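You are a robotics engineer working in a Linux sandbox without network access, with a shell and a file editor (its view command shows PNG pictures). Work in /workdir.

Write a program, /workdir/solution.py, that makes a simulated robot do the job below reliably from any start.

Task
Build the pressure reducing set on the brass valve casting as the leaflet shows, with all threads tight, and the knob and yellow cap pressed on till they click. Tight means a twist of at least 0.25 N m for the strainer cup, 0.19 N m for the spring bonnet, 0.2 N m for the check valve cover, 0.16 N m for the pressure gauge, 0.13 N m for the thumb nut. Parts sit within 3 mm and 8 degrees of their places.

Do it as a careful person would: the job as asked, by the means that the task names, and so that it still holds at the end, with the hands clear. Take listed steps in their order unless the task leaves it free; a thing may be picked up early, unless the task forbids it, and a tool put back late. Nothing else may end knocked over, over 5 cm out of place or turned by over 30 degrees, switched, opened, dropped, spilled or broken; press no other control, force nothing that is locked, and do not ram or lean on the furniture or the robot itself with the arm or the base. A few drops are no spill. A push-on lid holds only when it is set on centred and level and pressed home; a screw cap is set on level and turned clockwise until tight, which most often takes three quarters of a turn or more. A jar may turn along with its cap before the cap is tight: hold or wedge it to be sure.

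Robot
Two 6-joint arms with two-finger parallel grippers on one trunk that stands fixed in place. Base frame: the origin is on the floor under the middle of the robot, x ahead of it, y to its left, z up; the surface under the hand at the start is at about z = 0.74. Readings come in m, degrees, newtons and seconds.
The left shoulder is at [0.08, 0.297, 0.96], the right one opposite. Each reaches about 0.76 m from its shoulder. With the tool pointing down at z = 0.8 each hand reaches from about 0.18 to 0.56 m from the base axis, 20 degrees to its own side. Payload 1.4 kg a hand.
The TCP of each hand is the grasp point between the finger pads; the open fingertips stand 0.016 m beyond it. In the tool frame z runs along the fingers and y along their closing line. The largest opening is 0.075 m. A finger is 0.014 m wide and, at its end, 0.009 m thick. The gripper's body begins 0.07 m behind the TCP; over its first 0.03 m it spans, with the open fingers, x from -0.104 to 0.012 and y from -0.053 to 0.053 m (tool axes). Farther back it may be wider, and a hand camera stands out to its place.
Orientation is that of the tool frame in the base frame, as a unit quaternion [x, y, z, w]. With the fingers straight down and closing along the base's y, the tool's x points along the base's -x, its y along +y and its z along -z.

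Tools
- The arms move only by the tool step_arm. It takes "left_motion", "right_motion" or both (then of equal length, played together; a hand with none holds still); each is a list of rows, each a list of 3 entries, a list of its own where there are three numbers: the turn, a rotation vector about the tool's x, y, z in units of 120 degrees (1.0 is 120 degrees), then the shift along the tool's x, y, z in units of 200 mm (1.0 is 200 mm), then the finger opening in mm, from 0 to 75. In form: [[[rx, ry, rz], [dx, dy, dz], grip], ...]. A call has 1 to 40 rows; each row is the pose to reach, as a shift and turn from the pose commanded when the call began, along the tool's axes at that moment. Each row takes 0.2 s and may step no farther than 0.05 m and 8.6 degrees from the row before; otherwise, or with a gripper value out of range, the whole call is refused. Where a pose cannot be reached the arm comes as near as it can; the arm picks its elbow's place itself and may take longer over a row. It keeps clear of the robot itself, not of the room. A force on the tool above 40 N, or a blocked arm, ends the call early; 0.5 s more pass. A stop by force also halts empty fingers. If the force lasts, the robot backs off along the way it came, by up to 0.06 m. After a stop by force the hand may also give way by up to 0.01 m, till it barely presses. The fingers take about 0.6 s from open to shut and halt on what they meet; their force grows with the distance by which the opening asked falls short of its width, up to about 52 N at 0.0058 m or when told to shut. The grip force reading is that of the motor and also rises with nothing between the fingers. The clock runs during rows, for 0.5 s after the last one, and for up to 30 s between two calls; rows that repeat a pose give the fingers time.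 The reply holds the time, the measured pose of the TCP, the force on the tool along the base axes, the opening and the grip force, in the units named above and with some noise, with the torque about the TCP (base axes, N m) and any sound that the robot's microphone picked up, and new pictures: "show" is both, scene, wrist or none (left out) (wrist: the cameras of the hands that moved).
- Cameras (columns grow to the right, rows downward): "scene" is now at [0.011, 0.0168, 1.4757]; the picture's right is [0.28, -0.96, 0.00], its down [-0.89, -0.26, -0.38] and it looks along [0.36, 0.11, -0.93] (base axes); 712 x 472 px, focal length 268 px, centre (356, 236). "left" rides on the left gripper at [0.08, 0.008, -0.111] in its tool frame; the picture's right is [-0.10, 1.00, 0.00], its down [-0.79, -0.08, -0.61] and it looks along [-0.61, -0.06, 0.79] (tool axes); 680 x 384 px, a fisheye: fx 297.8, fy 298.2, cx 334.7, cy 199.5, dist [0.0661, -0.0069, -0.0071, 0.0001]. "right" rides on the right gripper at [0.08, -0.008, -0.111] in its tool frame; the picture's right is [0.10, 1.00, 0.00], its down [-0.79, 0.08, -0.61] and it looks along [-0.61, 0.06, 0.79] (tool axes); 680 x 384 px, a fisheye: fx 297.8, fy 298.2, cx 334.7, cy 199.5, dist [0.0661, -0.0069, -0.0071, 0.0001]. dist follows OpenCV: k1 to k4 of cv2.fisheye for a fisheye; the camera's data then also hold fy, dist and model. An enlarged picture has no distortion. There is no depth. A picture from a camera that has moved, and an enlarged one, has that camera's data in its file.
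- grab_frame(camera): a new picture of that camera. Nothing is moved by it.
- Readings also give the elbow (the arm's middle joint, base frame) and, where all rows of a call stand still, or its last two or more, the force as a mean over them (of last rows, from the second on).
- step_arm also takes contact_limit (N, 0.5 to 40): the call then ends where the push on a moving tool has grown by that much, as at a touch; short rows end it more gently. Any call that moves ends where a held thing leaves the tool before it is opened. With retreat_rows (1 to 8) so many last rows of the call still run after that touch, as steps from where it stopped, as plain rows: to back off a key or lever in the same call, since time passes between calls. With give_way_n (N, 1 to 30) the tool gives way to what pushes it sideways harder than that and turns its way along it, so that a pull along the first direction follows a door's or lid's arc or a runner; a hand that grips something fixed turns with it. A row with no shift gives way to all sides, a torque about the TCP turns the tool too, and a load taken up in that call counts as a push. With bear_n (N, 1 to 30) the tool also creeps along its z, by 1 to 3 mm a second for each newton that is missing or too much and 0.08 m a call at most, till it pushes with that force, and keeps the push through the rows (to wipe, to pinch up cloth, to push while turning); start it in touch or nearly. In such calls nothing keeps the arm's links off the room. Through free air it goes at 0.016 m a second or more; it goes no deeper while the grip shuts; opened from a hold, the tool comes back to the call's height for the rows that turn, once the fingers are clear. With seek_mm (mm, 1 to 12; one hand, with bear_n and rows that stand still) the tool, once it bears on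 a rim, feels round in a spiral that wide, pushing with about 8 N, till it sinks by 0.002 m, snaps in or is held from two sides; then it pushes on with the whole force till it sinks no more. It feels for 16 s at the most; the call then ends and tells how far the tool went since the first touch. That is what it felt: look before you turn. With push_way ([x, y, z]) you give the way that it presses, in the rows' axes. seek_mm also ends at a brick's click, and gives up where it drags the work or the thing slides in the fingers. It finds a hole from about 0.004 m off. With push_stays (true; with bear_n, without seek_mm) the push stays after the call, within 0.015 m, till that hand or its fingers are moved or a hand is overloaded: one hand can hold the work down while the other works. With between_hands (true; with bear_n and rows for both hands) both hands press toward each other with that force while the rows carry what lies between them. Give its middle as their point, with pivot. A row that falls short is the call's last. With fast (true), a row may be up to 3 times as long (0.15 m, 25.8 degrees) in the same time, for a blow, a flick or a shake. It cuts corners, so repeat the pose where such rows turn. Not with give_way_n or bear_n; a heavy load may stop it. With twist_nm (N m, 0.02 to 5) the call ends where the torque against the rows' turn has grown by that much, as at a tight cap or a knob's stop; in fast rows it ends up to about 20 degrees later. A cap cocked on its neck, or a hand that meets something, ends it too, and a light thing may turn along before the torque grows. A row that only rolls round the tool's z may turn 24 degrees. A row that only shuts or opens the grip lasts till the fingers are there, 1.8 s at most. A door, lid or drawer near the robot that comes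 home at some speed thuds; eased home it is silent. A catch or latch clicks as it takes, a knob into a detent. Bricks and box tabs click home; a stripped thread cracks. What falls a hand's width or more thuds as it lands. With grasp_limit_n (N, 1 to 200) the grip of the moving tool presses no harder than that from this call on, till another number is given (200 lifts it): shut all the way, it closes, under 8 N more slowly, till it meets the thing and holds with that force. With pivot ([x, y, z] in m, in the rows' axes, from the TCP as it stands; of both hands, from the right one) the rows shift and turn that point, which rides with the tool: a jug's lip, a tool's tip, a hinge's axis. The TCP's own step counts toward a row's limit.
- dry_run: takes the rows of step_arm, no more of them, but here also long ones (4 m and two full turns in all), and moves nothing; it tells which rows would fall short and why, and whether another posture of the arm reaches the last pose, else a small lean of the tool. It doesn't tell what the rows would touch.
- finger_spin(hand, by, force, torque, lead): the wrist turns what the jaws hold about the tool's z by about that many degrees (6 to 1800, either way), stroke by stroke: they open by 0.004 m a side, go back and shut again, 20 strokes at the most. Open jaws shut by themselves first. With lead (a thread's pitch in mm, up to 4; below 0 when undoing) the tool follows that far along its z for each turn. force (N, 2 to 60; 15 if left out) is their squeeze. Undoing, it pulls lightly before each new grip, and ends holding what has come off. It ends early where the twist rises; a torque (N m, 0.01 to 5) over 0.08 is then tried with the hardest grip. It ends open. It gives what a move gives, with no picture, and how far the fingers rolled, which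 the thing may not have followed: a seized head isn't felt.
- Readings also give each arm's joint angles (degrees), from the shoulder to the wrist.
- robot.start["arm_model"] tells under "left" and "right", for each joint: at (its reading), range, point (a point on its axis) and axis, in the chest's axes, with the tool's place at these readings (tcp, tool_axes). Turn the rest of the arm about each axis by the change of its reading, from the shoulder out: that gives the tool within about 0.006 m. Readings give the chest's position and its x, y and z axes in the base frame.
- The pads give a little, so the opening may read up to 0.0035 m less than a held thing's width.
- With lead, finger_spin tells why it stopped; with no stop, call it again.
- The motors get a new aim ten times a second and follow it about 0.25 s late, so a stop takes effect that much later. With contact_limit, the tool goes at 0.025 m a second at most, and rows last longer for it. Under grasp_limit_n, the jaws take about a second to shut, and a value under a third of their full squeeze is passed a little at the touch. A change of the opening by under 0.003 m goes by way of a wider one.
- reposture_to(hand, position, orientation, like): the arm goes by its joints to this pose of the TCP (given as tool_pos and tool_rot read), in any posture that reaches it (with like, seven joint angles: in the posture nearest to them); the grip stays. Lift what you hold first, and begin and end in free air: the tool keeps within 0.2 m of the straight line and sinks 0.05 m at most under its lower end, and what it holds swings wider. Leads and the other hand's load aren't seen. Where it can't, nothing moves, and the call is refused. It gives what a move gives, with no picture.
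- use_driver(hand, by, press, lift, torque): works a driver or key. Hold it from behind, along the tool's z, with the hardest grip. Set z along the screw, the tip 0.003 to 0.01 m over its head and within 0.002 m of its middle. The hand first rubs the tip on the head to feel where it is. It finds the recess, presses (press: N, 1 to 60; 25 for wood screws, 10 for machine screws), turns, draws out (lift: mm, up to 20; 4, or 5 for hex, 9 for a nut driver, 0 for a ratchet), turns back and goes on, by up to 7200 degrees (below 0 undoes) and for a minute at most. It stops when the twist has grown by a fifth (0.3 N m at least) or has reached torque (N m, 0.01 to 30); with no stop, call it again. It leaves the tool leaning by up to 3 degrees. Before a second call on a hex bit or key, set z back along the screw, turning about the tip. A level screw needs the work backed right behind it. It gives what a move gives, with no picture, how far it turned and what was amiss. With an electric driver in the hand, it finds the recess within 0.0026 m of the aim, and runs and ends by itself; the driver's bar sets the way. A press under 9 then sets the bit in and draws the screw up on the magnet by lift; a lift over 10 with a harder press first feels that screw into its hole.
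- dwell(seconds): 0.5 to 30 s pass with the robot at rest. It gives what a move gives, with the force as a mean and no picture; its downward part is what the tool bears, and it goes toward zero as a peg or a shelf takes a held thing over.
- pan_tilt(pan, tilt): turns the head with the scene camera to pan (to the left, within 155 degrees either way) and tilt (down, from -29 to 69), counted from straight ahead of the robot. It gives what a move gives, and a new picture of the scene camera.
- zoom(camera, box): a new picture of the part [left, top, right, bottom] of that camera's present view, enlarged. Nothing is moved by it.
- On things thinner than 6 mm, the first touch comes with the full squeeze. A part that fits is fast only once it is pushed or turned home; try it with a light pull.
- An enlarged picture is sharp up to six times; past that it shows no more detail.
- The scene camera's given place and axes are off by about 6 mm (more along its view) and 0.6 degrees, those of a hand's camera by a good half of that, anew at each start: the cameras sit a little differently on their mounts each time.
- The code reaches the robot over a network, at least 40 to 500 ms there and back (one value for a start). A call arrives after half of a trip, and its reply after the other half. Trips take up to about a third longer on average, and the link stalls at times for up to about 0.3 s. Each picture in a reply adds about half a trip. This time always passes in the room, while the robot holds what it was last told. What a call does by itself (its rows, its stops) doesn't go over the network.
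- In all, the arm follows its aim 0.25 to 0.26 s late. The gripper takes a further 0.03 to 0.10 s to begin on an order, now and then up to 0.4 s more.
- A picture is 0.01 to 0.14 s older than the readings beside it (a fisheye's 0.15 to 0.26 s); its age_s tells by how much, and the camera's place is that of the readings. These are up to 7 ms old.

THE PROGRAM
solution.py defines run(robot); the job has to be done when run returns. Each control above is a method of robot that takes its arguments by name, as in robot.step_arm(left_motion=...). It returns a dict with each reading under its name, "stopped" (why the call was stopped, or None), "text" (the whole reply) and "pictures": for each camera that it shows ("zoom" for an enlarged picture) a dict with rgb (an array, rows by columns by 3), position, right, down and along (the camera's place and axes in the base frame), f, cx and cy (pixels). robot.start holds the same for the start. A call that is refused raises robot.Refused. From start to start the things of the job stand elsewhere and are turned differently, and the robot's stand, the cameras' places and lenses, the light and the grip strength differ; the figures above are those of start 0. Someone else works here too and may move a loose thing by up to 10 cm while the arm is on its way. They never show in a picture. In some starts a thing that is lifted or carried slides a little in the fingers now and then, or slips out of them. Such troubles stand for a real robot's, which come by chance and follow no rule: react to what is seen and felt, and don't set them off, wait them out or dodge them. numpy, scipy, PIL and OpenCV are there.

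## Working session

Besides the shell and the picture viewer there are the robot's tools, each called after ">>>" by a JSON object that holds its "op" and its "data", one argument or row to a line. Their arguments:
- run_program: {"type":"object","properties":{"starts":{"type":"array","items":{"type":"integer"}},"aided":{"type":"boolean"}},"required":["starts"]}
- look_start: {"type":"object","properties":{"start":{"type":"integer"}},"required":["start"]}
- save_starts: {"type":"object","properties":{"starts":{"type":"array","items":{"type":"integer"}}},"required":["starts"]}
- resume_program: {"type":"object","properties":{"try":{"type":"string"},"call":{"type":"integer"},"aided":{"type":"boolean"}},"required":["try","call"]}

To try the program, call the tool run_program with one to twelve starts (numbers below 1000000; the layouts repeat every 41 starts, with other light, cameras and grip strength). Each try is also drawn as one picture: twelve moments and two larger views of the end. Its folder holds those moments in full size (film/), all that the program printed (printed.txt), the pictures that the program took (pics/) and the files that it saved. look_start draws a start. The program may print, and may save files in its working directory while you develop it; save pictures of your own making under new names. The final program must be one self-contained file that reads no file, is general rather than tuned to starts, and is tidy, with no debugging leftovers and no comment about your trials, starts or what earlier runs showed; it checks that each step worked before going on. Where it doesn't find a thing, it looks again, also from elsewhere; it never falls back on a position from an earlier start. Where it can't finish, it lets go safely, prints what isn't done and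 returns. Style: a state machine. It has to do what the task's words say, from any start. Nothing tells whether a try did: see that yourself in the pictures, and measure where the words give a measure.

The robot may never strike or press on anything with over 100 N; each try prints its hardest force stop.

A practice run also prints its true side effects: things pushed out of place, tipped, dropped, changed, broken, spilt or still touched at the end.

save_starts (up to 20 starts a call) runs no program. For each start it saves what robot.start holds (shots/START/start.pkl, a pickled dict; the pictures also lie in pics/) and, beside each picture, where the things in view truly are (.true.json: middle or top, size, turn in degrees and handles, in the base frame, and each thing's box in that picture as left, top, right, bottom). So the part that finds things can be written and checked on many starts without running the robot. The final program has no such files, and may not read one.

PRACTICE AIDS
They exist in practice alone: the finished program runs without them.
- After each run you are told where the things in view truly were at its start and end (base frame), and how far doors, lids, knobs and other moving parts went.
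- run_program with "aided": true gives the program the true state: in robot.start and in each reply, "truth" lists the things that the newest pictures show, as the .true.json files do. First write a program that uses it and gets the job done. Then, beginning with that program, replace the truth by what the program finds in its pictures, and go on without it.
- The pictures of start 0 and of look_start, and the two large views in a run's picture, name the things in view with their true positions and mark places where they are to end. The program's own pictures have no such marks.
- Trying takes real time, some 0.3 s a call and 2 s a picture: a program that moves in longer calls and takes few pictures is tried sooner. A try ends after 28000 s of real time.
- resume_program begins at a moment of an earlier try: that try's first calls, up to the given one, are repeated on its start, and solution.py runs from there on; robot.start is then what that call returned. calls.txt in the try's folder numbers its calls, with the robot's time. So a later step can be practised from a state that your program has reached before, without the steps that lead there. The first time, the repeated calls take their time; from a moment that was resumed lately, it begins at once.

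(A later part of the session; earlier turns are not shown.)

```bash
cd /workdir && cat src/c_arm.py
```

```text
# ---------------------------------------------------------------- the arms

SIDE = {"left": 1, "right": -1}
SHOULDER_Z, SHOULDER_OUT = 0.96, 0.02
UPPER_ARM, FOREARM, FOREARM_BEND = 0.264, np.hypot(0.245, 0.06), np.arctan2(0.06, 0.245)
WRIST_LINK, HAND_LINK, HAND_OFFSET = 0.0739, 0.1664, 0.044
JOINT_LOW = np.array([-140, -88, 2, -88, -88, -118]) * DEG
JOINT_HIGH = np.array([140, 118, 175, 88, 88, 118]) * DEG
FRICTION_LAG = np.array([0.25, 0.78, 0.60, 0.40, 0.36, 0.38]) * DEG
WEIGHT_LAG = np.array([0, 0.08, -0.2, 0.1, 0, 0]) * DEG
JOINT_PLAY = 0.25 * DEG
OPEN = 75.0


def base_of(hand):
    return np.array([0.06, 0.3 * SIDE[hand], SHOULDER_Z])


def forward(hand, q):
    """The tool's pose at these joint angles, and the places of elbow, wrist and hand."""
    out, side = heading(q[0]), heading(q[0] + np.pi / 2)

    def link(angle):
        return np.sin(angle) * out + np.cos(angle) * UP

    pitch = q[1] + q[2] + q[3]
    elbow = base_of(hand) + SHOULDER_OUT * out + UPPER_ARM * link(q[1])
    wrist = elbow + FOREARM * link(q[1] + q[2] - FOREARM_BEND)
    centre = wrist + WRIST_LINK * link(pitch)
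    z = np.cos(q[4]) * link(pitch) + np.sin(q[4]) * side
    back = link(pitch + np.pi / 2)
    x = np.cos(q[5]) * back + np.sin(q[5]) * cross(z, back)
    return centre + HAND_LINK * z + HAND_OFFSET * x, np.array([x, cross(z, x), z]).T, (elbow, wrist, centre)


def inverse(hand, p, R):
    """Joint angles for tool poses (arrays allowed); NaN where the arm is too short."""
    x, z = R[..., :, 0], R[..., :, 2]
    centre = p - HAND_LINK * z - HAND_OFFSET * x - base_of(hand)
    yaw = np.arctan2(centre[..., 1], centre[..., 0])
    out = np.stack([np.cos(yaw), np.sin(yaw), 0 * yaw], -1)
    pitch = np.arctan2(np.sum(z * out, -1), z[..., 2]) % (2 * np.pi)
    lean = np.arcsin(np.clip(np.sum(z * cross(UP, out), -1), -1, 1))
    back = np.cos(pitch)[..., None] * out - np.sin(pitch)[..., None] * UP
    roll = np.arctan2(np.sum(x * cross(z, back), -1), np.sum(x * back, -1))
    far = norm(centre[..., :2]) - SHOULDER_OUT - WRIST_LINK * np.sin(pitch)
    high = centre[..., 2] - WRIST_LINK * np.cos(pitch)
    cosine = (far ** 2 + high ** 2 - UPPER_ARM ** 2 - FOREARM ** 2) / (2 * UPPER_ARM * FOREARM)
    bend = np.arccos(np.where(np.abs(cosine) <= 1, cosine, np.nan))
    shoulder = np.arctan2(far, high) - np.arctan2(FOREARM * np.sin(bend), UPPER_ARM + FOREARM * np.cos(bend))
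    elbow = bend + FOREARM_BEND
    return np.stack([yaw, shoulder, elbow, pitch - shoulder - elbow, lean, roll], -1)


def joint_room(q):
    """The least angle left to any joint's limit or to the stretched arm; negative beyond."""
    room = np.minimum(np.min(np.minimum(q - JOINT_LOW, JOINT_HIGH - q), -1),
                      (q[..., 2] - FOREARM_BEND - 12 * DEG) / 3)
    return np.where(np.isnan(room), -1.0, room)


class ArmModel:
    """Learns where the hand truly is from what the motors read.

    Its parameters are joint offsets, flex under weight, play, and the mounts of base and hand.
    """

    SIGMA = np.r_[[0.03] * 6, [0.003] * 4, [0.002] * 6, [0.012, 0.012, 0.004], [0.008] * 3,
                  [0.002] * 3, [0.005] * 3]
    PLAY_GUESS = np.array([-0.06, -0.1, -0.08, -0.17, -0.07, -0.05]) * DEG

    def __init__(self, hand):
        self.hand = hand
        self.x = np.zeros(len(self.SIGMA))
        self.x[10:16] = self.PLAY_GUESS
        self.info = np.diag(self.SIGMA ** -2.0)
        self.nudge = None

    def weight_torques(self, q):
        p, R, (elbow, wrist, centre) = forward(self.hand, q)
        out, shoulder = heading(q[0]), base_of(self.hand)
        masses = [((shoulder + elbow) / 2, 1.2), ((elbow + wrist) / 2, 1.0), (centre, 0.4),
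                  (centre + 0.07 * R[:, 2], 0.8)]
        torques = [sum(9.8 * m * (c - joint) @ out for c, m in masses[k:])
                   for k, joint in enumerate((shoulder, elbow, wrist))]
        return np.array(torques + [-0.55 * np.sin(q[4])])

    def predict(self, x, q, play, torques):
        bent = q + x[:6] + x[10:16] * play
        bent[1:5] += x[6:10] * torques
        p, R, _ = forward(self.hand, bent)
        base, tilt = base_of(self.hand), rot(x[19:22])
        return base + x[16:19] + tilt @ (p + R @ x[22:25] - base), tilt @ R @ rot(x[25:28])

    def pose(self, q, play):
        p, R = self.predict(self.x, q, play, self.weight_torques(q))
        if self.nudge is None:
            return p, R
        where, shift, turn = self.nudge
        near = np.exp(-(norm(q - where) / 0.7) ** 2)
        return p + near * shift, rot(near * turn) @ R

    def joints(self, p, R, play):
        """The motor angles that put the hand truly at this pose."""
        aim_p, aim_R = p, R
        q = inverse(self.hand, p, R)
        for _ in range(4):
            if np.isnan(q).any():
                q = inverse(self.hand, aim_p - 0.03 * unit(at_height(p - base_of(self.hand), 0)), aim_R)
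                if np.isnan(q).any():
                    return q
            read_p, read_R, _ = forward(self.hand, q)
            true_p, true_R = self.pose(q, play)
            aim_p, aim_R = read_p + p - true_p, read_R @ true_R.T @ R
            q = inverse(self.hand, aim_p, aim_R)
        return q

    def learn(self, q, play, p, R, covariance):
        """Takes in a measured pose of the hand; covariance is that of its (shift, turn)."""
        torques, old = self.weight_torques(q), self.x

        def miss(x):
            model_p, model_R = self.predict(x, q, play, torques)
            return np.r_[p - model_p, rotvec(R @ model_R.T)]

        scatter = np.diag(np.r_[[0.6 * MM] * 3, [0.1 * DEG] * 3] ** 2)
        whiten = np.linalg.cholesky(np.linalg.inv(covariance + scatter)).T
        prior = np.linalg.cholesky(self.info).T
        self.x, self.info = gauss_newton(lambda x: np.r_[whiten @ miss(x), prior @ (x - old)],
                                         old, np.full(len(old), 1e-6))
        rest = scatter @ np.linalg.solve(covariance + scatter, miss(self.x))
        self.nudge = (q, rest[:3], rest[3:])


class Arm:
    """One arm, moved in true coordinates.

    The motors' aim is kept as joint angles; it is unknown after a call that the robot steered itself.
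    """

    def __init__(self, robot, hand):
        self.robot, self.hand = robot, hand
        self.model = ArmModel(hand)
        self.play = np.zeros(6)
        self.grip, self.clicked = OPEN, False
        self.q = self.aim = None
        self.read(robot.start)
        self.camera = View(robot.start["pictures"][hand])
        p, R, _ = forward(hand, self.q)
        self.mount_p, self.mount_R = R.T @ (self.camera.p - p), R.T @ self.camera.R

    def read(self, reply):
        def value(name):
            return np.array(reply[f"{self.hand}_{name}"], float)

        q = inverse(self.hand, value("tool_pos"), from_quaternion(value("tool_rot")))
        if np.isnan(q).any():
            q = self.q
        if self.q is not None:
            self.play = np.clip(self.play + (q - self.q) / JOINT_PLAY * 2, -1, 1)
        self.q, self.reply = q, reply
        self.force, self.torque = value("contact_force"), value("torque")
        self.width = float(value("grip_width")) / MM
        self.clicked |= "snap" in str(reply.get("heard"))
        return reply

    @property
    def pose(self):
        return self.model.pose(self.q, self.play)

    def solve(self, p, R):
        q = self.model.joints(p, R, self.play)
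        q = self.model.joints(p, R, np.clip(self.play + np.nan_to_num(q - self.q) / JOINT_PLAY * 2, -1, 1))
        if joint_room(q) < 0:
            raise Trouble(f"the {self.hand} arm cannot reach there")
        return q

    def reaches(self, p, R, margin):
        return joint_room(self.model.joints(p, R, np.zeros(6))) > margin

    def solve_near(self, p, R):
        """As solve, but the tool may lean outward to reach farther."""
        side = cross(unit(at_height(p - base_of(self.hand), 0)), UP)
        for lean in np.arange(0, 50, 4) * DEG:
            q = self.model.joints(p, rot(side * lean) @ R, self.play)
            if joint_room(q) >= 0:
                return q
        raise Trouble(f"the {self.hand} arm cannot reach there")

    def rows(self, aims, grips):
        p0, R0, _ = forward(self.hand, self.q if self.aim is None else self.aim)
        poses = [forward(self.hand, q)[:2] for q in aims]
        return {self.hand + "_motion": [
            [(rotvec(R0.T @ R) / (120 * DEG)).tolist(), (R0.T @ (p - p0) / 0.2).tolist(),
             float(np.clip(grip, 0, OPEN))] for (p, R), grip in zip(poses, grips)]}

    def blocked(self, postures):
        """Asks the robot which of these postures would meet its own body."""
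        aims = [*np.linspace(self.q, postures[0], 7)[1:-1], *postures]
        text = self.robot.dry_run(**self.rows(aims, [self.grip] * len(aims)))["text"]
        short = re.search(r"fall short: row ([\d, ]+)", text)
        return np.isin(np.arange(len(postures)) + 6, [int(row) for row in re.findall(r"\d+", short[1] if short else "")])

    def send(self, aims, **options):
        reply = self.read(self.robot.step_arm(**self.rows(aims, [self.grip] * len(aims)), **options))
        self.aim = None if reply["stopped"] or "bear_n" in options else aims[-1]
        return reply

    def stay(self, rows=1, grip=None, **options):
        """Rows that stand still: to work the fingers, or to let the robot press."""
        self.grip = self.grip if grip is None else grip
        aim = self.aim
        reply = self.send([self.q if aim is None else aim] * rows, **options)
        if aim is None:
            self.aim = None
        return reply

    def twist(self, angle, **options):
        """Adds to the aim a turn about the tool's z, and holds it for a reading."""
        rows = [[[0, 0, angle / (120 * DEG)], [0, 0, 0], self.grip]] * 3
        self.aim = None
        return self.read(self.robot.step_arm(**{self.hand + "_motion": rows}, **options))

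    def relax(self):
        """Takes the load off the joints."""
        self.aim_at(self.q)
        self.aim = self.q if self.aim is None else self.aim

    def aim_at(self, aim):
        """Gives the motors an aim near by, whatever their aim was before."""
        p, R, _ = forward(self.hand, aim)
        try:
            reply = self.read(self.robot.reposture_to(
                hand=self.hand, position=p.tolist(), orientation=to_quaternion(R).tolist(),
                like=self.reply[f"{self.hand}_joint angles"]))
        except self.robot.Refused:
            return self.send([aim])
        self.aim = None if reply["stopped"] else aim
        return reply

    def rest(self):
        """Lets the joints creep to a halt."""
        self.read(self.robot.dwell(seconds=0.5))

    def lead(self, path):
        """Aims that lead a joint path by the friction, so that the joints follow it."""
        aims, last = [], self.q
        lag = np.zeros(6) if self.aim is None else np.clip(self.aim - self.q, -2 * FRICTION_LAG, 2 * FRICTION_LAG)
        softness = (0.25 + 0.9 * np.exp(-norm(path[-1] - self.q) / (1.5 * DEG))) * DEG
        for q in path:
            step = q - last
            lag = lag + (WEIGHT_LAG + np.sign(step) * FRICTION_LAG - lag) * (1 - np.exp(-np.abs(step) / softness))
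            aims.append(np.clip(q + lag, JOINT_LOW, JOINT_HIGH))
            last = q
        return aims

    def split(self, aims, shift, turn):
        """Adds rows where a step would be too long."""
        rows, last = [], self.aim
        for q in aims:
            for count in itertools.count(1):
                steps = [last + (q - last) * k / count for k in range(count + 1)]
                poses = [forward(self.hand, s) for s in steps]
                if all(norm(b[0] - a[0]) <= shift and norm(rotvec(b[1] @ a[1].T)) <= turn
                       for a, b in zip(poses, poses[1:])):
                    break
            rows += steps[1:]
            last = q
        return rows

    def play_path(self, path, fast=False, grip=None, **options):
        """Follows a joint path; gives the last reply, which tells of any stop."""
        if self.aim is None:
            self.relax()
        reach = 2.2 if fast else 1.0
        rows = self.split(self.lead(path), 0.046 * reach, 8.2 * DEG * reach)
        self.grip = self.grip if grip is None else grip
        if fast:
            rows.append(rows[-1])
            options["fast"] = True
        for first in range(0, len(rows), 40):
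            reply = self.send(rows[first:first + 40], **options)
            if self.aim is None:
                break
        return reply

    def line(self, p, R, step):
        """The joint path of a straight move."""
        p0, R0 = self.pose
        turn = rotvec(R @ R0.T)
        count = int(max(1, np.ceil(norm(p - p0) / step), np.ceil(norm(turn) / (7 * DEG))))
        return [self.solve(p0 + (p - p0) * k / count, rot(turn * k / count) @ R0) for k in range(1, count + 1)]

    def move(self, p, R, step=0.03, **options):
        return self.play_path(self.line(p, R, step), **options)

    def creep(self, q):
        """A short and exact step."""
        return self.aim_at(self.lead([q])[-1])

    def approach(self, p, R, within):
        """Creeps to a pose in free air; within is how far off it may stay along each axis, in mm."""
        goal = p
        for count in range(4):
            self.creep(self.solve_near(goal, R))
            miss = p - self.pose[0]
            if norm(miss / within) < MM:
                break
            goal = goal + np.clip(miss, -3 * MM, 3 * MM) / 2 * (count > 0)

    def place_camera(self, view):
        """Gives a picture just taken by this hand's camera its true pose."""
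        p, R = self.pose
        return view.posed(p + R @ self.mount_p, R @ forward(self.hand, self.q)[1].T @ view.R)

    def learn(self, guess, view, info):
        """Takes in a picture whose pose was guessed as one thing and found to be another."""
        p, R = self.pose
        turn = view.R @ guess.R.T
        lever = turn @ (p - guess.p)
        carry = np.eye(6)
        carry[:3, 3:] = cross(np.eye(3), lever).T
        self.model.learn(self.q, self.play, view.p + lever, turn @ R, carry @ np.linalg.inv(info) @ carry.T)
```

```bash
cd /workdir && cat src/i_find.py
```

```text
# ---------------------------------------------------------------- telling things by colour and outline

MAT_MIDDLE, MAT_REACH = np.array([0.43, 0, TABLE_Z]), np.array([0.23, 0.5, 1])
DIRECTIONS, EDGE_WORTH, GLARE = 8, 4, 231
BARE_WOOD = np.float32([32, -14, 60])

# Each material's colours as (share, three mean hues, their spreads) in hundredths; wood's are relative to its grain.
PALETTE = {
    MAT: [(80, -1, 0, 3, 5, 5, 22), (20, 2, -2, -33, 5, 5, 23)],
    WOOD: [(60, 1, 0, 0, 3, 4, 10), (18, 8, -7, -22, 5, 6, 22), (20, 18, -18, -65, 8, 9, 33),
           (2, -7, 10, 8, 5, 6, 17)],
    BRASS: [(41, 38, -30, 14, 5, 6, 26), (18, 28, -4, 35, 9, 16, 36), (18, 44, -45, -1, 5, 8, 25),
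            (14, 28, -35, -67, 15, 11, 33), (5, 32, -14, -140, 10, 12, 25), (5, 55, -67, -19, 7, 12, 33)],
    BLACK: [(58, 23, 15, -53, 5, 6, 45), (28, 24, 6, -101, 11, 6, 40), (15, 42, -10, -88, 9, 10, 51)],
    WHITE: [(65, 22, 16, 69, 5, 6, 26), (23, 24, 6, 28, 6, 6, 35), (12, 36, -6, 26, 5, 6, 27)],
    GREY: [(57, 20, 16, 30, 5, 6, 33), (43, 32, 0, 9, 6, 8, 27)],
    STEEL: [(57, 22, 16, 64, 5, 6, 23), (28, 33, 3, -47, 7, 8, 56), (15, 44, -20, -8, 5, 7, 34)],
    BLUE: [(37, 1, 55, -47, 19, 17, 47), (32, -50, 80, -10, 16, 14, 21), (31, -40, 84, -77, 16, 10, 35)],
    GREEN: [(40, -67, -51, -61, 25, 11, 34), (37, -59, -34, 12, 13, 7, 26), (23, -87, -50, 8, 7, 6, 20)],
    YELLOW: [(49, 22, -36, 55, 5, 25, 19), (33, 50, -136, -32, 8, 30, 30), (18, 36, -109, 36, 6, 29, 27)],
    ORANGE: [(76, 60, -26, 32, 11, 6, 20), (24, 92, -47, -35, 13, 11, 29)],
    RED: [(61, 98, 8, 13, 20, 5, 19), (39, 126, -13, -36, 31, 12, 34)],
    CLEAR: [(64, 16, 17, 54, 5, 5, 26), (36, 18, 11, -4, 6, 5, 24)],
}


def mat_colour(view):
    pixels = np.stack(np.meshgrid(*[np.arange(0, n, 4) for n in view.size]), -1)
    mat = mat_mask(view.rgb)[::4, ::4] & np.all(np.abs(view.on_plane(pixels, TABLE_Z) - MAT_MIDDLE) < MAT_REACH, -1)
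    if mat.sum() < 30:
        raise Trouble("the bench mat is not in view")
    return np.median(view.rgb[::4, ::4][mat], 0).astype(np.float32) + 6


def plan_view(wide, tiles, low, high, z, step):
    """Pictures from one camera joined into a view straight down, with a pixel to each step at height z.

    Its colours are given in units of the mat's colour; they are zero where nothing is seen.
    """
    grid = plane_grid(low, np.rint((high - low)[:2] / step).astype(int), step, z)
    base = warp(wide.rgb.astype(np.float32) + 6, wide, grid)
    base[~shrink(base[..., 0] > 5.9, 3)] = 0
    total, weight = base.copy(), np.ones(grid.shape[:2], np.float32)
    for tile in tiles:
        corners = (tile.on_plane(tile.size * np.array([[0, 0], [0, 1], [1, 0], [1, 1]]), z) - low)[:, :2] / step
        part = tuple(slice(max(int(a), 0), max(int(b), 0)) for a, b in zip(corners.min(0), corners.max(0)))
        if min(weight[part].shape) < 20:
            continue
        feather = cv2.distanceTransform(np.pad(np.ones(tile.size[::-1] - 6, np.uint8), 3), cv2.DIST_L1, 3)
        smooth = blur(tile.rgb.astype(np.float32) + 6, 0.35 * step * tile.scale(grid[part].mean((0, 1))))
        image = warp(np.dstack([smooth, np.minimum(feather, 40)]), tile, grid[part])
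        image, inside = image[..., :3], image[..., 3]
        own, other = image[inside > 0][::7], base[part][inside > 0][::7]
        sound = (np.maximum(own, other).max(-1) < GLARE) & (np.minimum(own, other).min(-1) > 30)
        if sound.sum() > 100:
            gain = np.median(other[sound] / own[sound], 0)
            trust = inside ** 2 * min(gain.mean(), 1.5) ** 4
            total[part] += np.maximum(image * gain, base[part] * (image > GLARE)) * trust[..., None]
            weight[part] += trust
    cy, cx = (wide.p - low)[:2] / step
    return View(dict(rgb=total / weight[..., None] / mat_colour(wide), position=wide.p, right=[0, 1, 0],
                     down=[1, 0, 0], along=-UP, f=(wide.p[2] - z) / step, cx=cx, cy=cy))


def hues(rgb):
    """Redness, blueness and lightness, in hundredths of log scales."""
    return np.log(rgb + 1e-3) @ np.float32([[100, 0, 30], [-100, -100, 50], [0, 100, 20]])


def grain(hue, on_board, pace):
    """The hues of the bare board, which change across its grain and hardly along it."""
    if on_board.sum() < 100 * pace:
        return BARE_WOOD
    usual = np.clip(np.median(hue[on_board][::5], 0), BARE_WOOD - [16, 16, 45], BARE_WOOD + [16, 20, 60])
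    relative = (np.clip(hue - usual, [-16, -20, -25], [16, 22, 35]) * on_board[..., None] * 3 + 128).astype(np.uint8)
    narrow = cv2.medianBlur(np.ascontiguousarray(relative[:, ::pace]), 9)
    return usual + (cv2.resize(narrow, hue.shape[1::-1]).astype(np.float32) - 128) / 3


def likelihood(hue, material):
    layers, total = np.moveaxis(hue, -1, 0).astype(np.float32, order="C"), 0
    for share, *row in PALETTE[material]:
        distance = sum(np.square((layer - mean) / spread) for layer, mean, spread in zip(layers, row[:3], row[3:]))
        total = total + share * 630 / (row[3] * row[4] * row[5]) * np.exp(-0.5 * np.minimum(distance, 60))
    return total


@lru_cache(maxsize=None)
def aspect(shape, distance, polar, around):
    """What an eye sees of a shape: skin points with their colours and areas, and edges with their tangents."""
    solid = Solid(shape)
    eye = solid.middle + distance * (np.sin(polar) * heading(around) + np.cos(polar) * UP)
    spacing = np.clip(solid.size / 14, 1.2 * MM, 3 * MM)
    points, normals, colours = solid.skin(spacing)
    facing = np.sum(normals * unit(eye - points), 1)
    seen = facing > 0.15
    seen[seen] = ~solid.hides(points[seen], eye)
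    rims, tangents = solid.edges(eye, spacing)
    worth = np.r_[facing[seen] * (spacing / MM) ** 2, np.full(len(rims), EDGE_WORTH * spacing / MM)]
    return np.r_[points[seen], rims], colours[seen], tangents, worth.astype(np.float32)


def seen_from(solid, eye):
    """The solid's aspect in the base frame."""
    sight = (eye - solid.middle) @ solid.R
    polar, around, turn = angle_between(sight, UP), azimuth(sight), solid.R
    if isinstance(solid.shape, Lathe):
        polar, around, turn = round(polar / 0.1) * 0.1, 0, turn @ rot_z(around)
    else:
        polar, around = round(polar / 0.2) * 0.2, round(around / 0.3) * 0.3
    points, colours, tangents, worth = aspect(solid.shape, 0.75 if norm(sight) > 0.35 else 0.18, polar, around)
    return solid.p + points @ turn.T, colours, tangents @ turn.T, worth


def tipped(tilts):
    """Turns that tip a round part by these angles, in a coarse ring of directions."""
    return [rot(heading(around) * tilt) for tilt in tilts
            for around in np.linspace(0, 2 * np.pi, 1 + int(15 * abs(np.sin(tilt))), endpoint=False)]


@lru_cache(maxsize=None)
def rests(kind):
    """The ways in which a part can lie on level ground."""
    if not kind.round:
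        return [rot_z(yaw * DEG) @ rot([roll * DEG, 0, 0]) for yaw in range(0, 360, 15) for roll in (0, 90, 180, 270)]
    outline = np.r_[kind.shape.starts, kind.shape.starts * [-1, 1]]
    hull = outline[cv2.convexHull(np.float32(outline / MM), returnPoints=False).ravel()]
    tilts = {round(abs(azimuth(side)), 3) for side in np.roll(hull, -1, 0) - hull if norm(side) > 6 * MM}
    return tipped(sorted(tilt for tilt in tilts if tilt < 1.6 or not kind.either_way))


class Sighting:
    """How a solid fits a picture: its score, how well colours and edges agree, and how much of it is in view."""

    def __init__(self, solid, values, shown, worth, edge):
        self.solid, self.score, self.shown = solid, values @ worth, shown @ worth / worth.sum()
        self.colour, self.outline = (values[part] @ worth[part] / ((0.75 * shown[part] + 0.25) @ worth[part])
                                     for part in (~edge, edge))
        self.quality = np.clip(self.colour + 0.9, 0, 1.7) * np.clip(self.outline, 0, 0.7)


class Evidence:
    """For each pixel of a plan view, how much speaks for each material and for an edge in each direction.

    The mat's layer tells instead whether the pixel is seen and not yet explained, the wood's whether it is bare.
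    """

    SCALE = 40

    def __init__(self, view, board):
        self.view, self.board = view, board
        self.per_mm = view.f[0] / (view.p[2] - BOARD_Z) * MM
        corner, following = view.on_plane([[0, 0], [0, 1]], TABLE_Z)
        self.ground = plane_grid(corner, view.size[::-1], following[0] - corner[0], TABLE_Z)
        nearer = (view.p[2] - BOARD_Z) / (view.p[2] - TABLE_Z)
        raised = in_strips(lambda ground: board.outside(view.p + (ground - view.p) * nearer), self.ground)
        beyond = np.minimum(in_strips(board.outside, self.ground), raised)
        seen = shrink(np.pad(view.rgb[2:-2, 2:-2, 0] > 0, 2), 5)
        self.layers = np.zeros((*seen.shape, len(PALETTE) + DIRECTIONS), np.int8)
        self.weigh_colours(seen & (raised < -2 * MM), beyond)
        self.weigh_edges((np.abs(raised) < 1.5 * MM) | (np.abs(beyond) < 1.5 * MM))
        self.blank(~seen | (in_strips(board.in_work_area, self.ground) == 0))

    def weigh_colours(self, on_board, beyond):
        hue = hues(self.view.rgb)
        wood = hue - grain(hue, on_board, round(10 * self.per_mm))
        for first in range(0, len(hue), 64):
            rows = slice(first, first + 64)
            odds = [likelihood((wood if material == WOOD else hue)[rows], material) for material in PALETTE]
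            odds[WOOD] = odds[MAT] * (beyond[rows] > -4 * MM) + odds[WOOD] * (beyond[rows] < 4 * MM)
            rest = odds[WOOD] + 0.1 * sum(odds[2:]) + 0.2
            odds[BRASS] = odds[BRASS] + 0.3 * odds[WHITE] + 0.6 * odds[WOOD] * on_board[rows]
            for k, own in enumerate(odds):
                self.layers[rows, :, k] = np.clip(np.log((own + 0.1) / rest), -1.5, 1.5) * self.SCALE
            self.layers[rows, :, WOOD] = np.where(odds[WOOD] > 0.5 * rest, 1, -1)
        self.layers[..., MAT] = 1

    def weigh_edges(self, board_rim):
        image = blur(np.sqrt(90 * self.view.rgb), 0.5)
        image = np.dstack([cv2.Sobel(image, -1, *order, scale=1 / 8) for order in ((1, 0), (0, 1))])

        def slopes(strip):
            return np.stack([norm(strip[..., 3:] * np.float32(np.cos(a)) - strip[..., :3] * np.float32(np.sin(a)))
                             for a in np.arange(DIRECTIONS) * np.pi / DIRECTIONS])

        steepest = in_strips(lambda strip: slopes(strip).max(0), image) + 1e-3
        usual = steepest ** 3 * (blur(steepest, 1.8) + 0.07)
        for first in range(0, len(image), 64):
            rows = slice(first, first + 64)
            weights = np.clip(slopes(image[rows]) ** 4 / usual[rows] - 0.6, -0.5, np.where(board_rim[rows], 0.25, 1))
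            self.layers[rows, :, len(PALETTE):] = np.moveaxis(weights, 0, -1) * self.SCALE

    def blank(self, mask):
        self.layers[mask] = 0

    def claim(self, solid):
        """Takes a solid's outline out of the evidence."""
        mask = np.zeros(self.layers.shape[:2], np.uint8)
        for piece in solid.pieces():
            if isinstance(piece.shape, Hull):
                rays = unit(piece.at(piece.shape.corners) - self.view.p)
                rays[:, 2] = np.minimum(rays[:, 2], -0.1)
                outline = cv2.convexHull(np.rint(self.view.project(self.view.p + rays)).astype(np.int32))
                cv2.fillConvexPoly(mask, outline, 1)
            else:
                spots = np.rint(self.view.project(piece.skin(1.5 * MM)[0])).astype(int)
                spots = spots[self.view.shows(spots)]
                mask[spots[:, 1], spots[:, 0]] = 1
        self.blank(grow(mask, 2 * round(2 * self.per_mm) + 1))

    def marks(self, solid):
        """The pixel, layer and worth of each point at which a solid is tested."""
        points, colours, tangents, worth = seen_from(solid, self.view.p)
        pixels = self.view.project(points)
        along = self.view.project(points[len(colours):] + 1e-4 * tangents) - pixels[len(colours):]
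        direction = np.rint(azimuth(along.T) / np.pi * DIRECTIONS).astype(int) % DIRECTIONS
        return np.rint(pixels).astype(int), np.r_[colours, len(PALETTE) + direction], worth

    def values(self, pixels, layers):
        pixels = np.clip(pixels, 0, self.view.size - 1)
        return self.layers[pixels[..., 1], pixels[..., 0], layers]

    def judge(self, solid):
        pixels, layers, worth = self.marks(solid)
        return Sighting(solid, self.values(pixels, layers) / self.SCALE, self.values(pixels, MAT), worth,
                        layers >= len(PALETTE))

    def slide(self, solid, reach, step):
        """The best score of a solid as it slides over the picture by so many mm, and where its middle then shows."""
        pixels, layers, worth = self.marks(solid)
        offsets = np.arange(-int(reach / step), int(reach / step) + 1) * max(1, round(step * self.per_mm))
        shifts = np.stack(np.meshgrid(offsets, offsets), -1).reshape(-1, 2)
        strides = np.array([1, self.view.size[0]]) * self.layers.shape[2]
        cells = (shifts @ strides)[:, None] + (np.clip(pixels, 0, self.view.size - 1) @ strides + layers)
        scores = self.layers.take(cells, mode="clip") @ worth / self.SCALE
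        return scores.max(), self.view.project(solid.middle) + shifts[scores.argmax()]

    def rested(self, shape, R, pixel):
        """The shape at rest on the bench, with its middle showing at this pixel."""
        middle = ball_of(shape)[0]
        points = (skin_of(shape, 3 * MM)[0] - middle) @ R.T
        low = points[:, 2].min()
        points = points[points[:, 2] < low + BOARD_Z - TABLE_Z]
        heights = TABLE_Z - low + np.linspace(0, BOARD_Z - TABLE_Z, 15)
        middles = self.view.on_plane(pixel, heights[:, None])
        cloud = middles[:, None] + points
        sunk = np.max(np.minimum(BOARD_Z - cloud[..., 2], -self.board.outside(cloud)), 1)
        return Solid(shape, middles[np.argmax(sunk < np.where(heights < heights[-1], 1.5 * MM, 1))] - R @ middle, R)

    def climb(self, shape, R, pixel, free=False):
        """Shifts a shape and turns it, about the vertical or freely, to where it fits best."""
        score, pixel = self.slide(self.rested(shape, R, pixel), 3, 1)
        step = min(8 * DEG, 5 * MM / ball_of(shape)[1]) if free or not isinstance(shape, Lathe) or abs(R[2, 2]) < 0.99 else 0
        while step > 0.8 * MM / ball_of(shape)[1]:
            was = score
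            for axis, sign in itertools.product(R.T[:2] if free else [UP], (-1, 1)):
                turned = rot(axis * sign * step) @ R
                other, where = self.slide(self.rested(shape, turned, pixel), 2, 1)
                if other > score:
                    score, pixel, R = other, where, turned
            step *= 0.9 if score > was else 0.5
        score, pixel = self.slide(self.rested(shape, R, pixel), 1, 0.5)
        return self.judge(self.rested(shape, R, pixel))

    def sweep(self, shape, turns, pixel, reach, count):
        """The few best, and well distinct, among these turns of a shape, each with its pixel."""
        trials = [(*self.slide(self.rested(shape, R, pixel), reach, max(1.5, reach / 6)), R) for R in turns]
        axes, kept = np.s_[:, 2:] if isinstance(shape, Lathe) else np.s_[:], []
        for _, where, R in sorted(trials, key=lambda trial: -trial[0]):
            if len(kept) < count and all(np.abs(R - other)[axes].max() > 0.5 for other, _ in kept):
                kept.append((R, where))
        return kept

    def search(self, kind, pixel, reach):
        """The best fit of a part within so many mm of a pixel; it lies level unless it plainly leans on something."""
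        shape = kind.shape
        starts = self.sweep(shape, rests(kind), pixel, reach, 3)
        if kind.round and all(R[2, 2] < 0.99 for R, _ in starts):
            starts += self.sweep(shape, [np.eye(3)], pixel, reach, 1)
        fits = [self.climb(shape, R, where) for R, where in starts]
        level = max(fits, key=lambda seen: seen.score + abs(seen.score) * 0.04 * (seen.solid.axis[2] > 0.99))
        if not kind.round:
            return level
        pixel, poor = self.view.project(level.solid.middle), level.quality < 0.3 < level.colour
        propped = poor or abs(self.board.outside(level.solid.middle)) < kind.diameter / 2 + 8 * MM
        starts = [(level.solid.R, pixel)] + self.sweep(shape, tipped(np.radians([20, 40]) if propped else []), pixel,
                                                       reach if poor else 6, 1 + poor)
        leaning = max((self.climb(shape, R, where, True) for R, where in starts), key=lambda seen: seen.score)
        plain = leaning.score - level.score > abs(level.score) * (0.06 if propped else 0.25)
        return leaning if plain and angle_between(leaning.solid.axis, level.solid.axis) > 8 * DEG else level

    def proposals(self, kind, tried):
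        """The places not yet tried that hold most of a part's colours."""
        shares = np.bincount(kind.colours, minlength=len(PALETTE)) / len(kind.colours)
        size = int(1.5 * ball_of(kind.shape)[1] / MM * self.per_mm / 2) | 1
        vote = 0
        for k in np.flatnonzero(shares > 0.1):
            layer = np.clip(self.layers[::2, ::2, k] / np.float32(self.SCALE) + 0.9, 0, 1.5) * self.layers[::2, ::2, MAT]
            vote = vote + np.minimum(cv2.blur(layer, (size, size)), 1.5 * shares[k])
        sharp = cv2.blur((self.layers[::2, ::2, len(PALETTE):].max(-1) > self.SCALE / 2).astype(np.float32), (size, size))
        vote = blur(vote * np.minimum(sharp / 0.1, 1), 1 + size / 8)
        peaks = (vote > 0.06) & (vote >= cv2.dilate(vote, np.ones((size, size), np.uint8)))
        for pixel in np.argwhere(peaks)[np.argsort(-vote[peaks])][:, ::-1] * 2.0:
            if all(norm(pixel - other) > size / 2 for other in tried):
                tried.append(pixel)
                yield pixel

    def find(self, kinds, least=0.22):
        """Finds those of the parts that are in view, the plainest first, and claims them."""
        found, entries, tried = {}, [], {kind: [] for kind in kinds}
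        for count, needed in zip((2, 1, 3, 3), np.maximum((0.55, 0.4, 0.3, 0), least)):
            for kind in kinds:
                reach = int(0.5 * ball_of(kind.shape)[1] / MM) + 2
                for pixel in itertools.islice(self.proposals(kind, tried[kind]), count * (kind.name not in found)):
                    entries.append((self.search(kind, pixel, reach), kind))
            while entries := [(self.judge(seen.solid), kind) for seen, kind in entries if kind.name not in found]:
                seen, kind = max(entries, key=lambda entry: entry[0].score * max(entry[0].quality - needed, 0) ** 0.5)
                if seen.quality <= needed:
                    break
                found[kind.name] = seen
                self.claim(seen.solid)
        return found

    def match(self, layer, boxes, degrees):
        """Fits a pattern of boxes to a layer; gives the share met, the pixel and the yaw."""
        vote = cv2.resize(np.sign(layer).astype(np.float32), None, fx=0.25, fy=0.25, interpolation=cv2.INTER_AREA)
        origin = self.view.on_plane([1.5, 1.5], TABLE_Z)
        step = self.view.on_plane([1.5, 5.5], TABLE_Z)[0] - origin[0]
        share, place, yaw = match_pattern(vote, origin, step, boxes, degrees)
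        return share, self.view.project(at_height(place, TABLE_Z)), yaw

    def find_leaflet(self):
        boxes = [([0, -0.21], [0.06, 0.21], -1), ([-0.02, -0.21], [0, 0.21], 2),
                 ([0, 0.24], [0.03, 0.27], 2), ([0, -0.27], [0.03, -0.24], 2)]
        share, pixel, yaw = self.match(self.layers[..., WOOD], boxes, np.arange(-18, 19, 1.5))
        return Solid(LEAFLET, self.view.on_plane(pixel, TABLE_Z), rot_z(yaw)) if share > 0.4 else None

    def find_casting(self, shape):
        _, pixel, yaw = self.match(self.layers[..., BRASS], [([-0.16, -0.018], [0.16, 0.018], 1)], range(0, 180, 3))
        fits = [self.follow(self.rested(shape, rot_z(turn), pixel), 24) for turn in (yaw, yaw + np.pi)]
        return max(fits, key=lambda seen: seen.score)

    def follow(self, solid, reach):
        """The best fit of a solid that may have slid by so many mm and turned a little."""
        return self.climb(solid.shape, solid.R, self.slide(solid, reach, 2)[1])

    def confirm(self, solid, reach=4):
        """The best fit of a solid close to where it is thought to be."""
        _, pixel = self.slide(solid, reach, 1)
        shift = self.view.on_plane(pixel, solid.middle[2]) - solid.middle
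        return self.judge(Solid(solid.shape, solid.p + shift, solid.R))
```

```bash
cd /workdir && cat dev/off.py dev/y.py dev/u1.py dev/h.py; cat tmp/ed.py; ls dev keep | head -120 | tr '\n' ' '
```

```text
"""offline planning: hands_at(folder, n) gives a Handling as it stood at call n"""
exec(open('/workdir/dev/rp.py').read())
class OffArm(Arm):
    def __init__(s,hand,x=None,mount=None):
        s.hand=hand; s.model=ArmModel(hand); s.play=np.zeros(6); s.grip=s.width=75.; s.aim=None
        if x is not None: s.model.x=x.copy()
        s.q=inverse(hand,HOME[hand],tool_turn(0)); s.mount_p,s.mount_R,s.camera=mount
    def blocked(s,postures):
        cloud=gripper_cloud(0,40)[::2]
        return np.array([BODY.distance(placed(cloud,*s.model.pose(q,s.play))).min()<-0.004 for q in postures])
class OffRig: pass
def kept(folder):
    fn=f'/workdir/keep/{folder}.pkl'
    if not os.path.exists(fn):
        n,wide,T=next(head_sets(folder)); weight=MatMap(T).weight>0
        C={c[0]:c[3] for c in calls(folder)}; R=recs(folder); X={}; M={}
        for h in SIDE:
            m=ArmModel(h); last=None
            for r in R[1:]:
                if 'models' in r: m.x=r['models'][h]; continue
                k=max(k for k in C if k<=r['n'] and h+'_tool_pos' in C[k]); q=q_of(C[k],h)
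                if last is None or norm(q-last)>0.05: m.learn(q,np.zeros(6),*r['arms'][h][:2],np.diag([1e-6]*3+[1e-5]*3)); last=q
            X[h]=m.x; cam=load(f'/workdir/start0/pics/000_{h}.png'); cam.rgb=None
            r0=dict(left=([0.3057,0.2506,0.9742],[0,1,.003,.002]),right=([0.2697,-0.0334,0.9759],[-.003,1,.004,-.001]))[h]; p,Rr=np.array(r0[0]),from_quaternion(r0[1])
            M[h]=(Rr.T@(cam.p-p),Rr.T@cam.R,cam.__dict__)
        pickle.dump(dict(weight=np.packbits(weight),X=X,M=M,recs=R),open(fn,'wb'))
    return pickle.load(open(fn,'rb'))
def hands_at(folder,n,tags=None):
    K=kept(folder); r=[r for r in K['recs'] if r['n']<=n and (tags is None or r['tag'] in tags)][-1]
    rig=OffRig(); rig.board=Board(*r['board']); rig.mat=OffRig(); rig.mat.grid=plane_grid(MAP_ORIGIN,MAP_SHAPE,MM,TABLE_Z); rig.mat.weight=np.unpackbits(K['weight']).reshape(MAP_SHAPE)
    def cam(d): v=object.__new__(View); v.__dict__.update(d); return v
    rig.arms={h:OffArm(h,K['X'][h],(*K['M'][h][:2],cam(K['M'][h][2]))) for h in SIDE}
    S=Scene(rig); S.casting=Solid(CASTING,*r['casting']); S.add_leaflet(r['leaflet'] and Solid(LEAFLET,*r['leaflet']))
    S.fitted=list(r['fitted']); S.loose={k:Solid(SHAPES[k],*v) for k,v in r['loose'].items()}
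    H=Handling(rig,S); H.make_way=lambda *a:None; H.rec=r; return H
def plan_pic(H,stances=(),solids=()):
    S=H.scene; T=S.terrain(); h=np.maximum(T.floor,T.things); im=cv2.applyColorMap(np.clip((h-.73)/.14*255,0,255).astype(np.uint8),cv2.COLORMAP_VIRIDIS)[...,::-1].copy()
    for s in stances:
        c=placed(gripper_cloud(round(s.width),round(s.opening)),s.p,s.R); i,j=cells_of(c); im[i,j]=np.where(c[:,2:]<.8,(255,0,0),(255,200,200))
    for s in solids: im[cells_of(s.skin(2*MM)[0])]=(255,255,255)
    return np.ascontiguousarray(im[::-1,::-1])
def say(g): return g and f'{g.arm.hand[0]} c {g.cost:.1f} lean {g.lean/DEG:.0f} yaw {azimuth(g.R[:,1])/DEG-90:.0f} pitch {np.arctan2(g.R[2,0],-g.R[2,2])/DEG:.0f} p {g.p*1000} open {g.opening:.0f}'


# ---- dev logging wrappers (never changes what the program decides, but for skipping a part that fails)
import resource
def T_of(job,name,cam='right'):
    R=job.robot; t=R.truth.get(name); return t
def wrapm(cls,name,after=None,before=None):
    f=getattr(cls,name)
    def g(self,*a,**k):
        c=before(self,*a,**k) if before else None
        r=f(self,*a,**k)
        if after:
            try: after(self,r,c,*a,**k)
            except Exception: print('LOGERR',traceback.format_exc()[-400:])
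        return r
    g.__name__=name; setattr(cls,name,g)
JOB=None; LASTV={}; REC=[]
def rec(tag,**k):
    """keeps the last wide+zoom poses (pictures are in pics/ by call number) and the scene"""
    S=JOB.scene; ps=lambda s:s and (s.p,s.R)
    REC.append(dict(tag=tag,n=JOB.robot.n,views=dict(LASTV),casting=ps(S.casting),fitted=list(S.fitted),loose={n:ps(s) for n,s in S.loose.items()},board=(S.board.centre,S.board.yaw),leaflet=ps(S.leaflet),
                    arms={h:(*a.pose,a.width) for h,a in JOB.rig.arms.items()},truth={o['name']:o for o in JOB.robot.last.get('truth') or []},alltruth=dict(JOB.robot.truth),**k))
    pickle.dump(REC,open('REC.pkl','wb'))
def _v(key,v): LASTV[key+'0']=LASTV.get(key); LASTV[key]=(JOB.robot.npic,v.p,v.R)
wrapm(Rig,'hand_view',lambda s,r,c,*a,**k:(_v('wide',r[0]),LASTV.__setitem__('mat',r[1])))
wrapm(Rig,'hand_zoom',lambda s,r,c,*a,**k:_v('zoom',r))
Q=[]
for _n in ('confirm','search','follow'): wrapm(Evidence,_n,lambda s,r,c,*a,_n=_n,**k:Q.append(f'{_n[0]}{r.quality:.2f}'))
SH=[]; _refine=refine
def refine(*a,**k): r=_refine(*a,**k); SH.append(round(float(r[1]),2)); return r
def clr(*a,**k): Q.clear(); SH.clear()
def off_of():
    return at_height(JOB.scene.casting.p-JOB.robot.truth['valve casting']['centre'],0) if 'valve casting' in JOB.robot.truth else np.zeros(3)
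def a_survey(s,r,c,*a):
    print(f'SURVEY t {JOB.robot.t:.0f} missing',[k.name for k in s.missing()],'casting',s.casting.p[:2]*1000,f'{azimuth(s.casting.R[:,0])/DEG:.0f} sh {SH[0]}','tilted',{n:round(angle_between(p.axis,UP)/DEG) for n,p in s.loose.items() if p.axis[2]<.999},f'mem {resource.getrusage(0).ru_maxrss/1000:.0f}'); rec('survey')
wrapm(Scene,'survey',a_survey,clr)
wrapm(Scene,'look_round',lambda s,r,c,arm,pt:(print('  scan',arm.hand,pt[:2],[k.name for k in s.missing()]),rec('scan',point=pt)))
_look_at=Scene.look_at
def look_at(self,arm,kind):
    clr(); was=self.loose[kind.name]
    f=None
    try: f=_look_at(self,arm,kind); return f
    finally:
        t=JOB.robot.truth.get(kind.name,{})
        print(f'  look {arm.hand[0]} {kind.name} mat {LASTV["mat"]:d}',*Q[:4],SH,'moved',f and (f.middle-was.middle)*1000,'tilt',f and round(angle_between(f.axis,UP)/DEG),t.get('tilt'),f'n {JOB.robot.n}'); rec('look',kind=kind.name,hand=arm.hand,was=(was.p,was.R))
Scene.look_at=look_at
_lac=Scene.look_at_casting
def look_at_casting(self,arm,wide,point,others):
    clr(); was=self.casting
    try: return _lac(self,arm,wide,point,others)
    finally:
        print(f'    port mat {LASTV["mat"]:d}',*Q,SH,'moved',(self.casting.at(was.local(point))-point)[:2]*1000,f'{wrap(azimuth(self.casting.R[:,0])-azimuth(was.R[:,0]))/DEG:.1f}'); rec('port',point=point,was=(was.p,was.R),kind=JOB.todo[0].name)
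Scene.look_at_casting=look_at_casting
wrapm(Handling,'pick',lambda s,r,c,kind,g:print(f'  pick {g.arm.hand[0]} {kind.name} c {g.cost:.1f} lean {g.lean/DEG:.0f} at',g.p[:2],f'w {g.width:.0f}/{g.arm.width:.1f} ok {r} t {JOB.robot.t:.0f}'))
wrapm(Handling,'close_on',lambda s,r,c,kind,part,g:print('    closed at',(g.arm.pose[0]-g.p)*1000))
wrapm(Fitting,'retake',None,lambda F,part:print('    RETAKE'))
wrapm(Handling,'put_down',lambda s,r,c:print('  put',s.scene.loose[s.kind.name].p,'q',s.quarters))
wrapm(Handling,'slide_casting',lambda s,r,c,shift:print('  slid',shift*1000,(s.scene.casting.p-c)*1000),lambda s,shift:s.scene.casting.p.copy())
wrapm(Handling,'look_at_held',lambda s,r,c:(print('    held',SH,'d',(s.held.p-s.taken.p)*1000,'axis',s.held.axis[:2]/DEG),rec('held',kind=s.kind.name,held=(s.held.p,s.held.R),taken=(s.taken.p,s.taken.R))),clr)
def where(F): p,R=F.arm.pose; return ((p+R@F.offset-F.site.at(0))*1000).round(1)
wrapm(Fitting,'plan',lambda F,r,c,*a:print(f'    yaw {F.yaw/DEG:.0f} span {F.on/DEG:.0f} {F.back/DEG:.0f} d {norm((F.site.at(0)-base_of("right"))[:2])*1000:.0f}'))
TR=[]
wrapm(Fitting,'line_up',lambda F,r,c,*a:TR.append(f'L{where(F)}'))
wrapm(Fitting,'sink',lambda F,r,c,*a:TR.append(f'S{where(F)}'))
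def a_enter(F,r,c): print('    enter',r,*TR,f'E{where(F)}' if 'mean force' in str(F.arm.reply.keys()) and F.arm.aim is None else '',f'start {F.kind.start*1000:.0f}',f'n {JOB.robot.n}'); TR.clear()
wrapm(Fitting,'enter',a_enter)
wrapm(Fitting,'stroke',lambda F,r,c,*a,**k:None if k.get('fast') else TR.append(f"{r[0]/DEG:.0f}{'!' if r[1] else ''}"))
wrapm(Arm,'twist',lambda A,r,c,*a,**k:TR.append(f'{A.torque[2]*100:.0f}'))
wrapm(Fitting,'tighten',lambda F,r,c,*a:TR.append(f']{r}'),lambda F,*a:TR.append('['))
_fasten=Fitting.fasten
def fasten(F):
    try: return _fasten(F)
    finally:
        if F.kind.fix: print('    fasten',F.fast,*TR,where(F),f'F {F.arm.force[2]:.0f}')
        TR.clear()
Fitting.fasten=fasten
def true_seat(kind):
    R=JOB.robot; t={o['name']:o for o in R.last.get('truth') or []}.get(kind.name); c=R.truth.get('valve casting')
    if not t or not c: return None
    d=(np.array(t['centre'])-c['centre']-kind.port*heading(c['yaw']*DEG))[:2]*1000
    return d,(t['foot_top_z'][0]-.74-kind.seat)*1000,t['tilt']
def a_inspect(F,so,c,*a):
    n=len(np.arange(F.kind.seat,F.kind.mouth+2*MM,3*MM)); t=true_seat(F.kind); bad=t and ((F.kind.round and norm(t[0])>4) or abs(t[1])>2 or (t[2]>5 and not(F.kind.either_way and t[2]>175)))
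    print('    SEEN',so and f'dz {(so.p[2]-TABLE_Z-F.kind.seat)*1000:.1f} tilt {angle_between(so.axis,UP)/DEG:.0f}',f'sh {max(SH[-n:]):.2f}','TRUE',t and f'{t[0]} dz {t[1]:.0f} tilt {t[2]}','BAD' if bad else '',f't {JOB.robot.t:.0f} n {JOB.robot.n}'); rec('check',kind=F.kind.name,true=t)
wrapm(Fitting,'inspect',a_inspect)
_choose=Job.choose
def choose(self):
    if self.todo and getattr(self,'cur',None)!=self.todo[0].name:
        self.cur=self.todo[0].name; print(f'== {self.cur} t {self.robot.t:.0f}'); stash(self.robot,self,self.cur) if STASH else None
    if self.todo and self.todo[0].name==STOP_AT: return self.finish
    return _choose(self)
Job.choose=choose
_after=Job.after
def after(self,state,trouble):
    print('!!',state.__name__,str(trouble)[:200],f't {self.robot.t:.0f} n {self.robot.n}',self.robot.truth.get(self.todo[0].name) if self.todo else ''); TR and print('    tr',*TR); TR.clear()
    if SKIP and self.setbacks>=SKIP and state!=self.set_up and self.todo and self.setbacks<SKIP+3:
        print('SKIPPED',self.todo[0].name); self.fitting=None; del self.todo[0]; self.setbacks=self.handlings=0; self.hands.spurned.clear(); self.skips=getattr(self,'skips',0)+1
        if self.skips>3: self.todo=[]
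        self.scene.missing=lambda S=self.scene:[k for k in self.todo if k.name not in S.loose]
        return self.recover if self.todo else self.finish
    return _after(self,state,trouble)
Job.after=after
def guard(f):
    def g(self):
        try: return f(self)
        except (Trouble,self.robot.Refused): raise
        except Exception as e: print('CRASH',traceback.format_exc()[-1500:]); raise Trouble('crash '+repr(e))
    g.__name__=f.__name__; return g
for _n in ('set_up','choose','place_casting','find','fetch','fit','check','revisit','advance','recover','finish'): setattr(Job,_n,guard(getattr(Job,_n)))
import fcntl,ctypes
_sv=Scene.survey
def survey(self,*a):
    with open('/workdir/tmp/lock','w') as L:
        fcntl.flock(L,fcntl.LOCK_EX)
        try: return _sv(self,*a)
        finally: ctypes.CDLL('libc.so.6').malloc_trim(0)
Scene.survey=survey
SKIP,STOP_AT,STASH=3,None,False
def run(robot):
    global JOB
    robot=Counted(robot); JOB=Job(robot); robot.rig=JOB.rig; JOB.run(); print(f'END t {robot.t:.0f} cpu {time.process_time():.0f}')
"""replays all look_at calls of some runs"""
exec(open('/workdir/dev/rp.py').read())
Q=[]
for _n in ('confirm','search'):
    def w(f):
        def g(self,*a,**k): r=f(self,*a,**k); Q.append(r); return r
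        return g
    setattr(Evidence,_n,w(getattr(Evidence,_n)))
for f in sys.argv[1:]:
    out=[]
    for r in recs(f):
        if r['tag']!='look': continue
        S=scene_of(f,r); k=KINDS[r['kind']]; old=S.loose.get(k.name); S.loose[k.name]=Solid(k.shape,*r['was']); Q.clear()
        arm=FakeArm(r['hand'],*r['arms'][r['hand']]); new=S.look_at(arm,k); q=max(Q[:2],key=lambda s:s.quality)
        d=new and old and norm(new.middle-old.middle)*1000
        if not new or not old or d>0.7 or q.quality<0.35 or q.shown<0.75: out.append(f"n{r['n']} {k.name} q{q.quality:.2f} c{q.colour:.2f} o{q.outline:.2f} s{q.shown:.2f} old {bool(old)} new {bool(new)} d {d and round(d,1)}")
    print(f,*out,sep='\n   ',flush=True)


# ---- dev harness
import pickle, time, sys, io, os, json, traceback
np.set_printoptions(precision=2,suppress=True,linewidth=220)
class Counted:
    def __init__(self,robot,n=0): self.__dict__.update(r=robot,n=n,start=robot.start,Refused=robot.Refused,last=robot.start,t=robot.start.get('t',0),truth={},f=open('CALLS.pkl','wb'),rig=None,npic=0)
    def __getattr__(self,k):
        f=getattr(self.r,k)
        def g(**kw):
            rep=f(**kw); self.n+=1; self.last=rep; self.t=rep.get('t',self.t)
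            if rep.get('pictures'): self.npic=self.n
            for o in rep.get('truth') or []: self.truth[o['name']]=o
            pickle.dump((self.n,k,kw,{a:b for a,b in rep.items() if a!='pictures'},{h:a.aim for h,a in self.rig.arms.items()} if self.rig else None),self.f); self.f.flush()
            return rep
        return g
class _P(pickle.Pickler):
    def persistent_id(self,o):
        if isinstance(o,(int,float,str,tuple,list,dict,np.ndarray)): return None
        if isinstance(o,Counted): return 'robot'
        if isinstance(o,type) and globals().get(o.__name__) is o: return 'class:'+o.__name__
        if 'KINDS' in globals():
            for k,v in KINDS.items():
                if o is v: return 'kind:'+k
                if o is v.shape: return 'shape:'+k
            if o is CASTING: return 'class:CASTING'
class _U(pickle.Unpickler):
    def persistent_load(self,k): return self.robot if k=='robot' else (KINDS[k[5:]] if k.startswith('kind:') else SHAPES[k[6:]] if k.startswith('shape:') else globals()[k[6:]])
    def find_class(self,m,n):
        return globals()[n] if n in globals() and isinstance(globals()[n],type) else super().find_class(m,n)
def stash(robot,obj,tag=''):
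    with open(f'st_{robot.n}.pkl','wb') as f: _P(f).dump(obj)
    print(f'[stash {robot.n} t={robot.t:.0f} {tag}]')
def unstash(robot,folder,n):
    with open(f'/workdir/runs/{folder}/st_{n}.pkl','rb') as f:
        u=_U(f); u.robot=robot; robot.n=n; return u.load()
def keep(name,v):
    cv2.imwrite(name+'.png',v.rgb[:,:,::-1])
    json.dump(dict(position=v.p.tolist(),right=v.R[:,0].tolist(),down=v.R[:,1].tolist(),along=v.R[:,2].tolist(),f=v.f[0],fy=v.f[1],cx=v.centre[0],cy=v.centre[1],**({} if v.dist is None else dict(dist=v.dist.tolist(),model='fisheye'))),open(name+'.json','w'))
START=int(os.getcwd().split('start')[-1]) if 'start' in os.getcwd() else int(os.environ.get('START',1))
_out=open('OUT.txt','w',buffering=1); _print=print
def print(*a): _print(*a,file=_out)
def sub(f,a,b,n=1):
    f=f if '/' in f else 'src/'+f
    s=open(f).read(); assert s.count(a)==n,(f,a,s.count(a)); open(f,'w').write(s.replace(a,b))
def between(f,a,b,new):
    f=f if '/' in f else 'src/'+f
    s=open(f).read(); i=s.index(a); j=s.index(b,i) if b else len(s); open(f,'w').write(s[:i]+new+s[j:])
dev: base0.py cal0.pkl cal1.pkl cal10.pkl cal11.pkl cal12.pkl cal13.pkl cal14.pkl cal15.pkl cal16.pkl cal17.pkl cal18.pkl cal19.pkl cal2.pkl cal3.pkl cal4.pkl cal5.pkl cal6.pkl cal7.pkl cal8.pkl cal9.pkl calls.py dl.py fake.py go6.sh h.py lint.py m1.py m2.py m3.py m4.py m5.py m6.py m7.py m8.py n1.py off.py p0.py p1.py p2.py p3.py p4.py p5.py p6.py p7.py p8.py p9.py path.py rp.py s1.py s2.py s3.py s4.py s5.py show.py sum.py t1.py t10.py t11.py t12.py t13.py t14.py t15.py t16.py t17.py t2.py t3.py t4.py t5.py t6.py t7.py t8.py t9.py tr.py u1.py u2.py u3.py u4.py v1.py vis0.py x_asm.py x_close.py x_dry.py x_fric.py x_fric2.py x_fric3.py x_fric4.py x_fric5.py x_r.py x_touch.py y.py z.py  keep: 027_start11.pkl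 027_start12.pkl 027_start13.pkl 027_start16.pkl 027_start2.pkl 027_start3.pkl 027_start4.pkl 027_start5.pkl 027_start6.pkl 027_start7.pkl 027_start8.pkl 027_start9.pkl 
```

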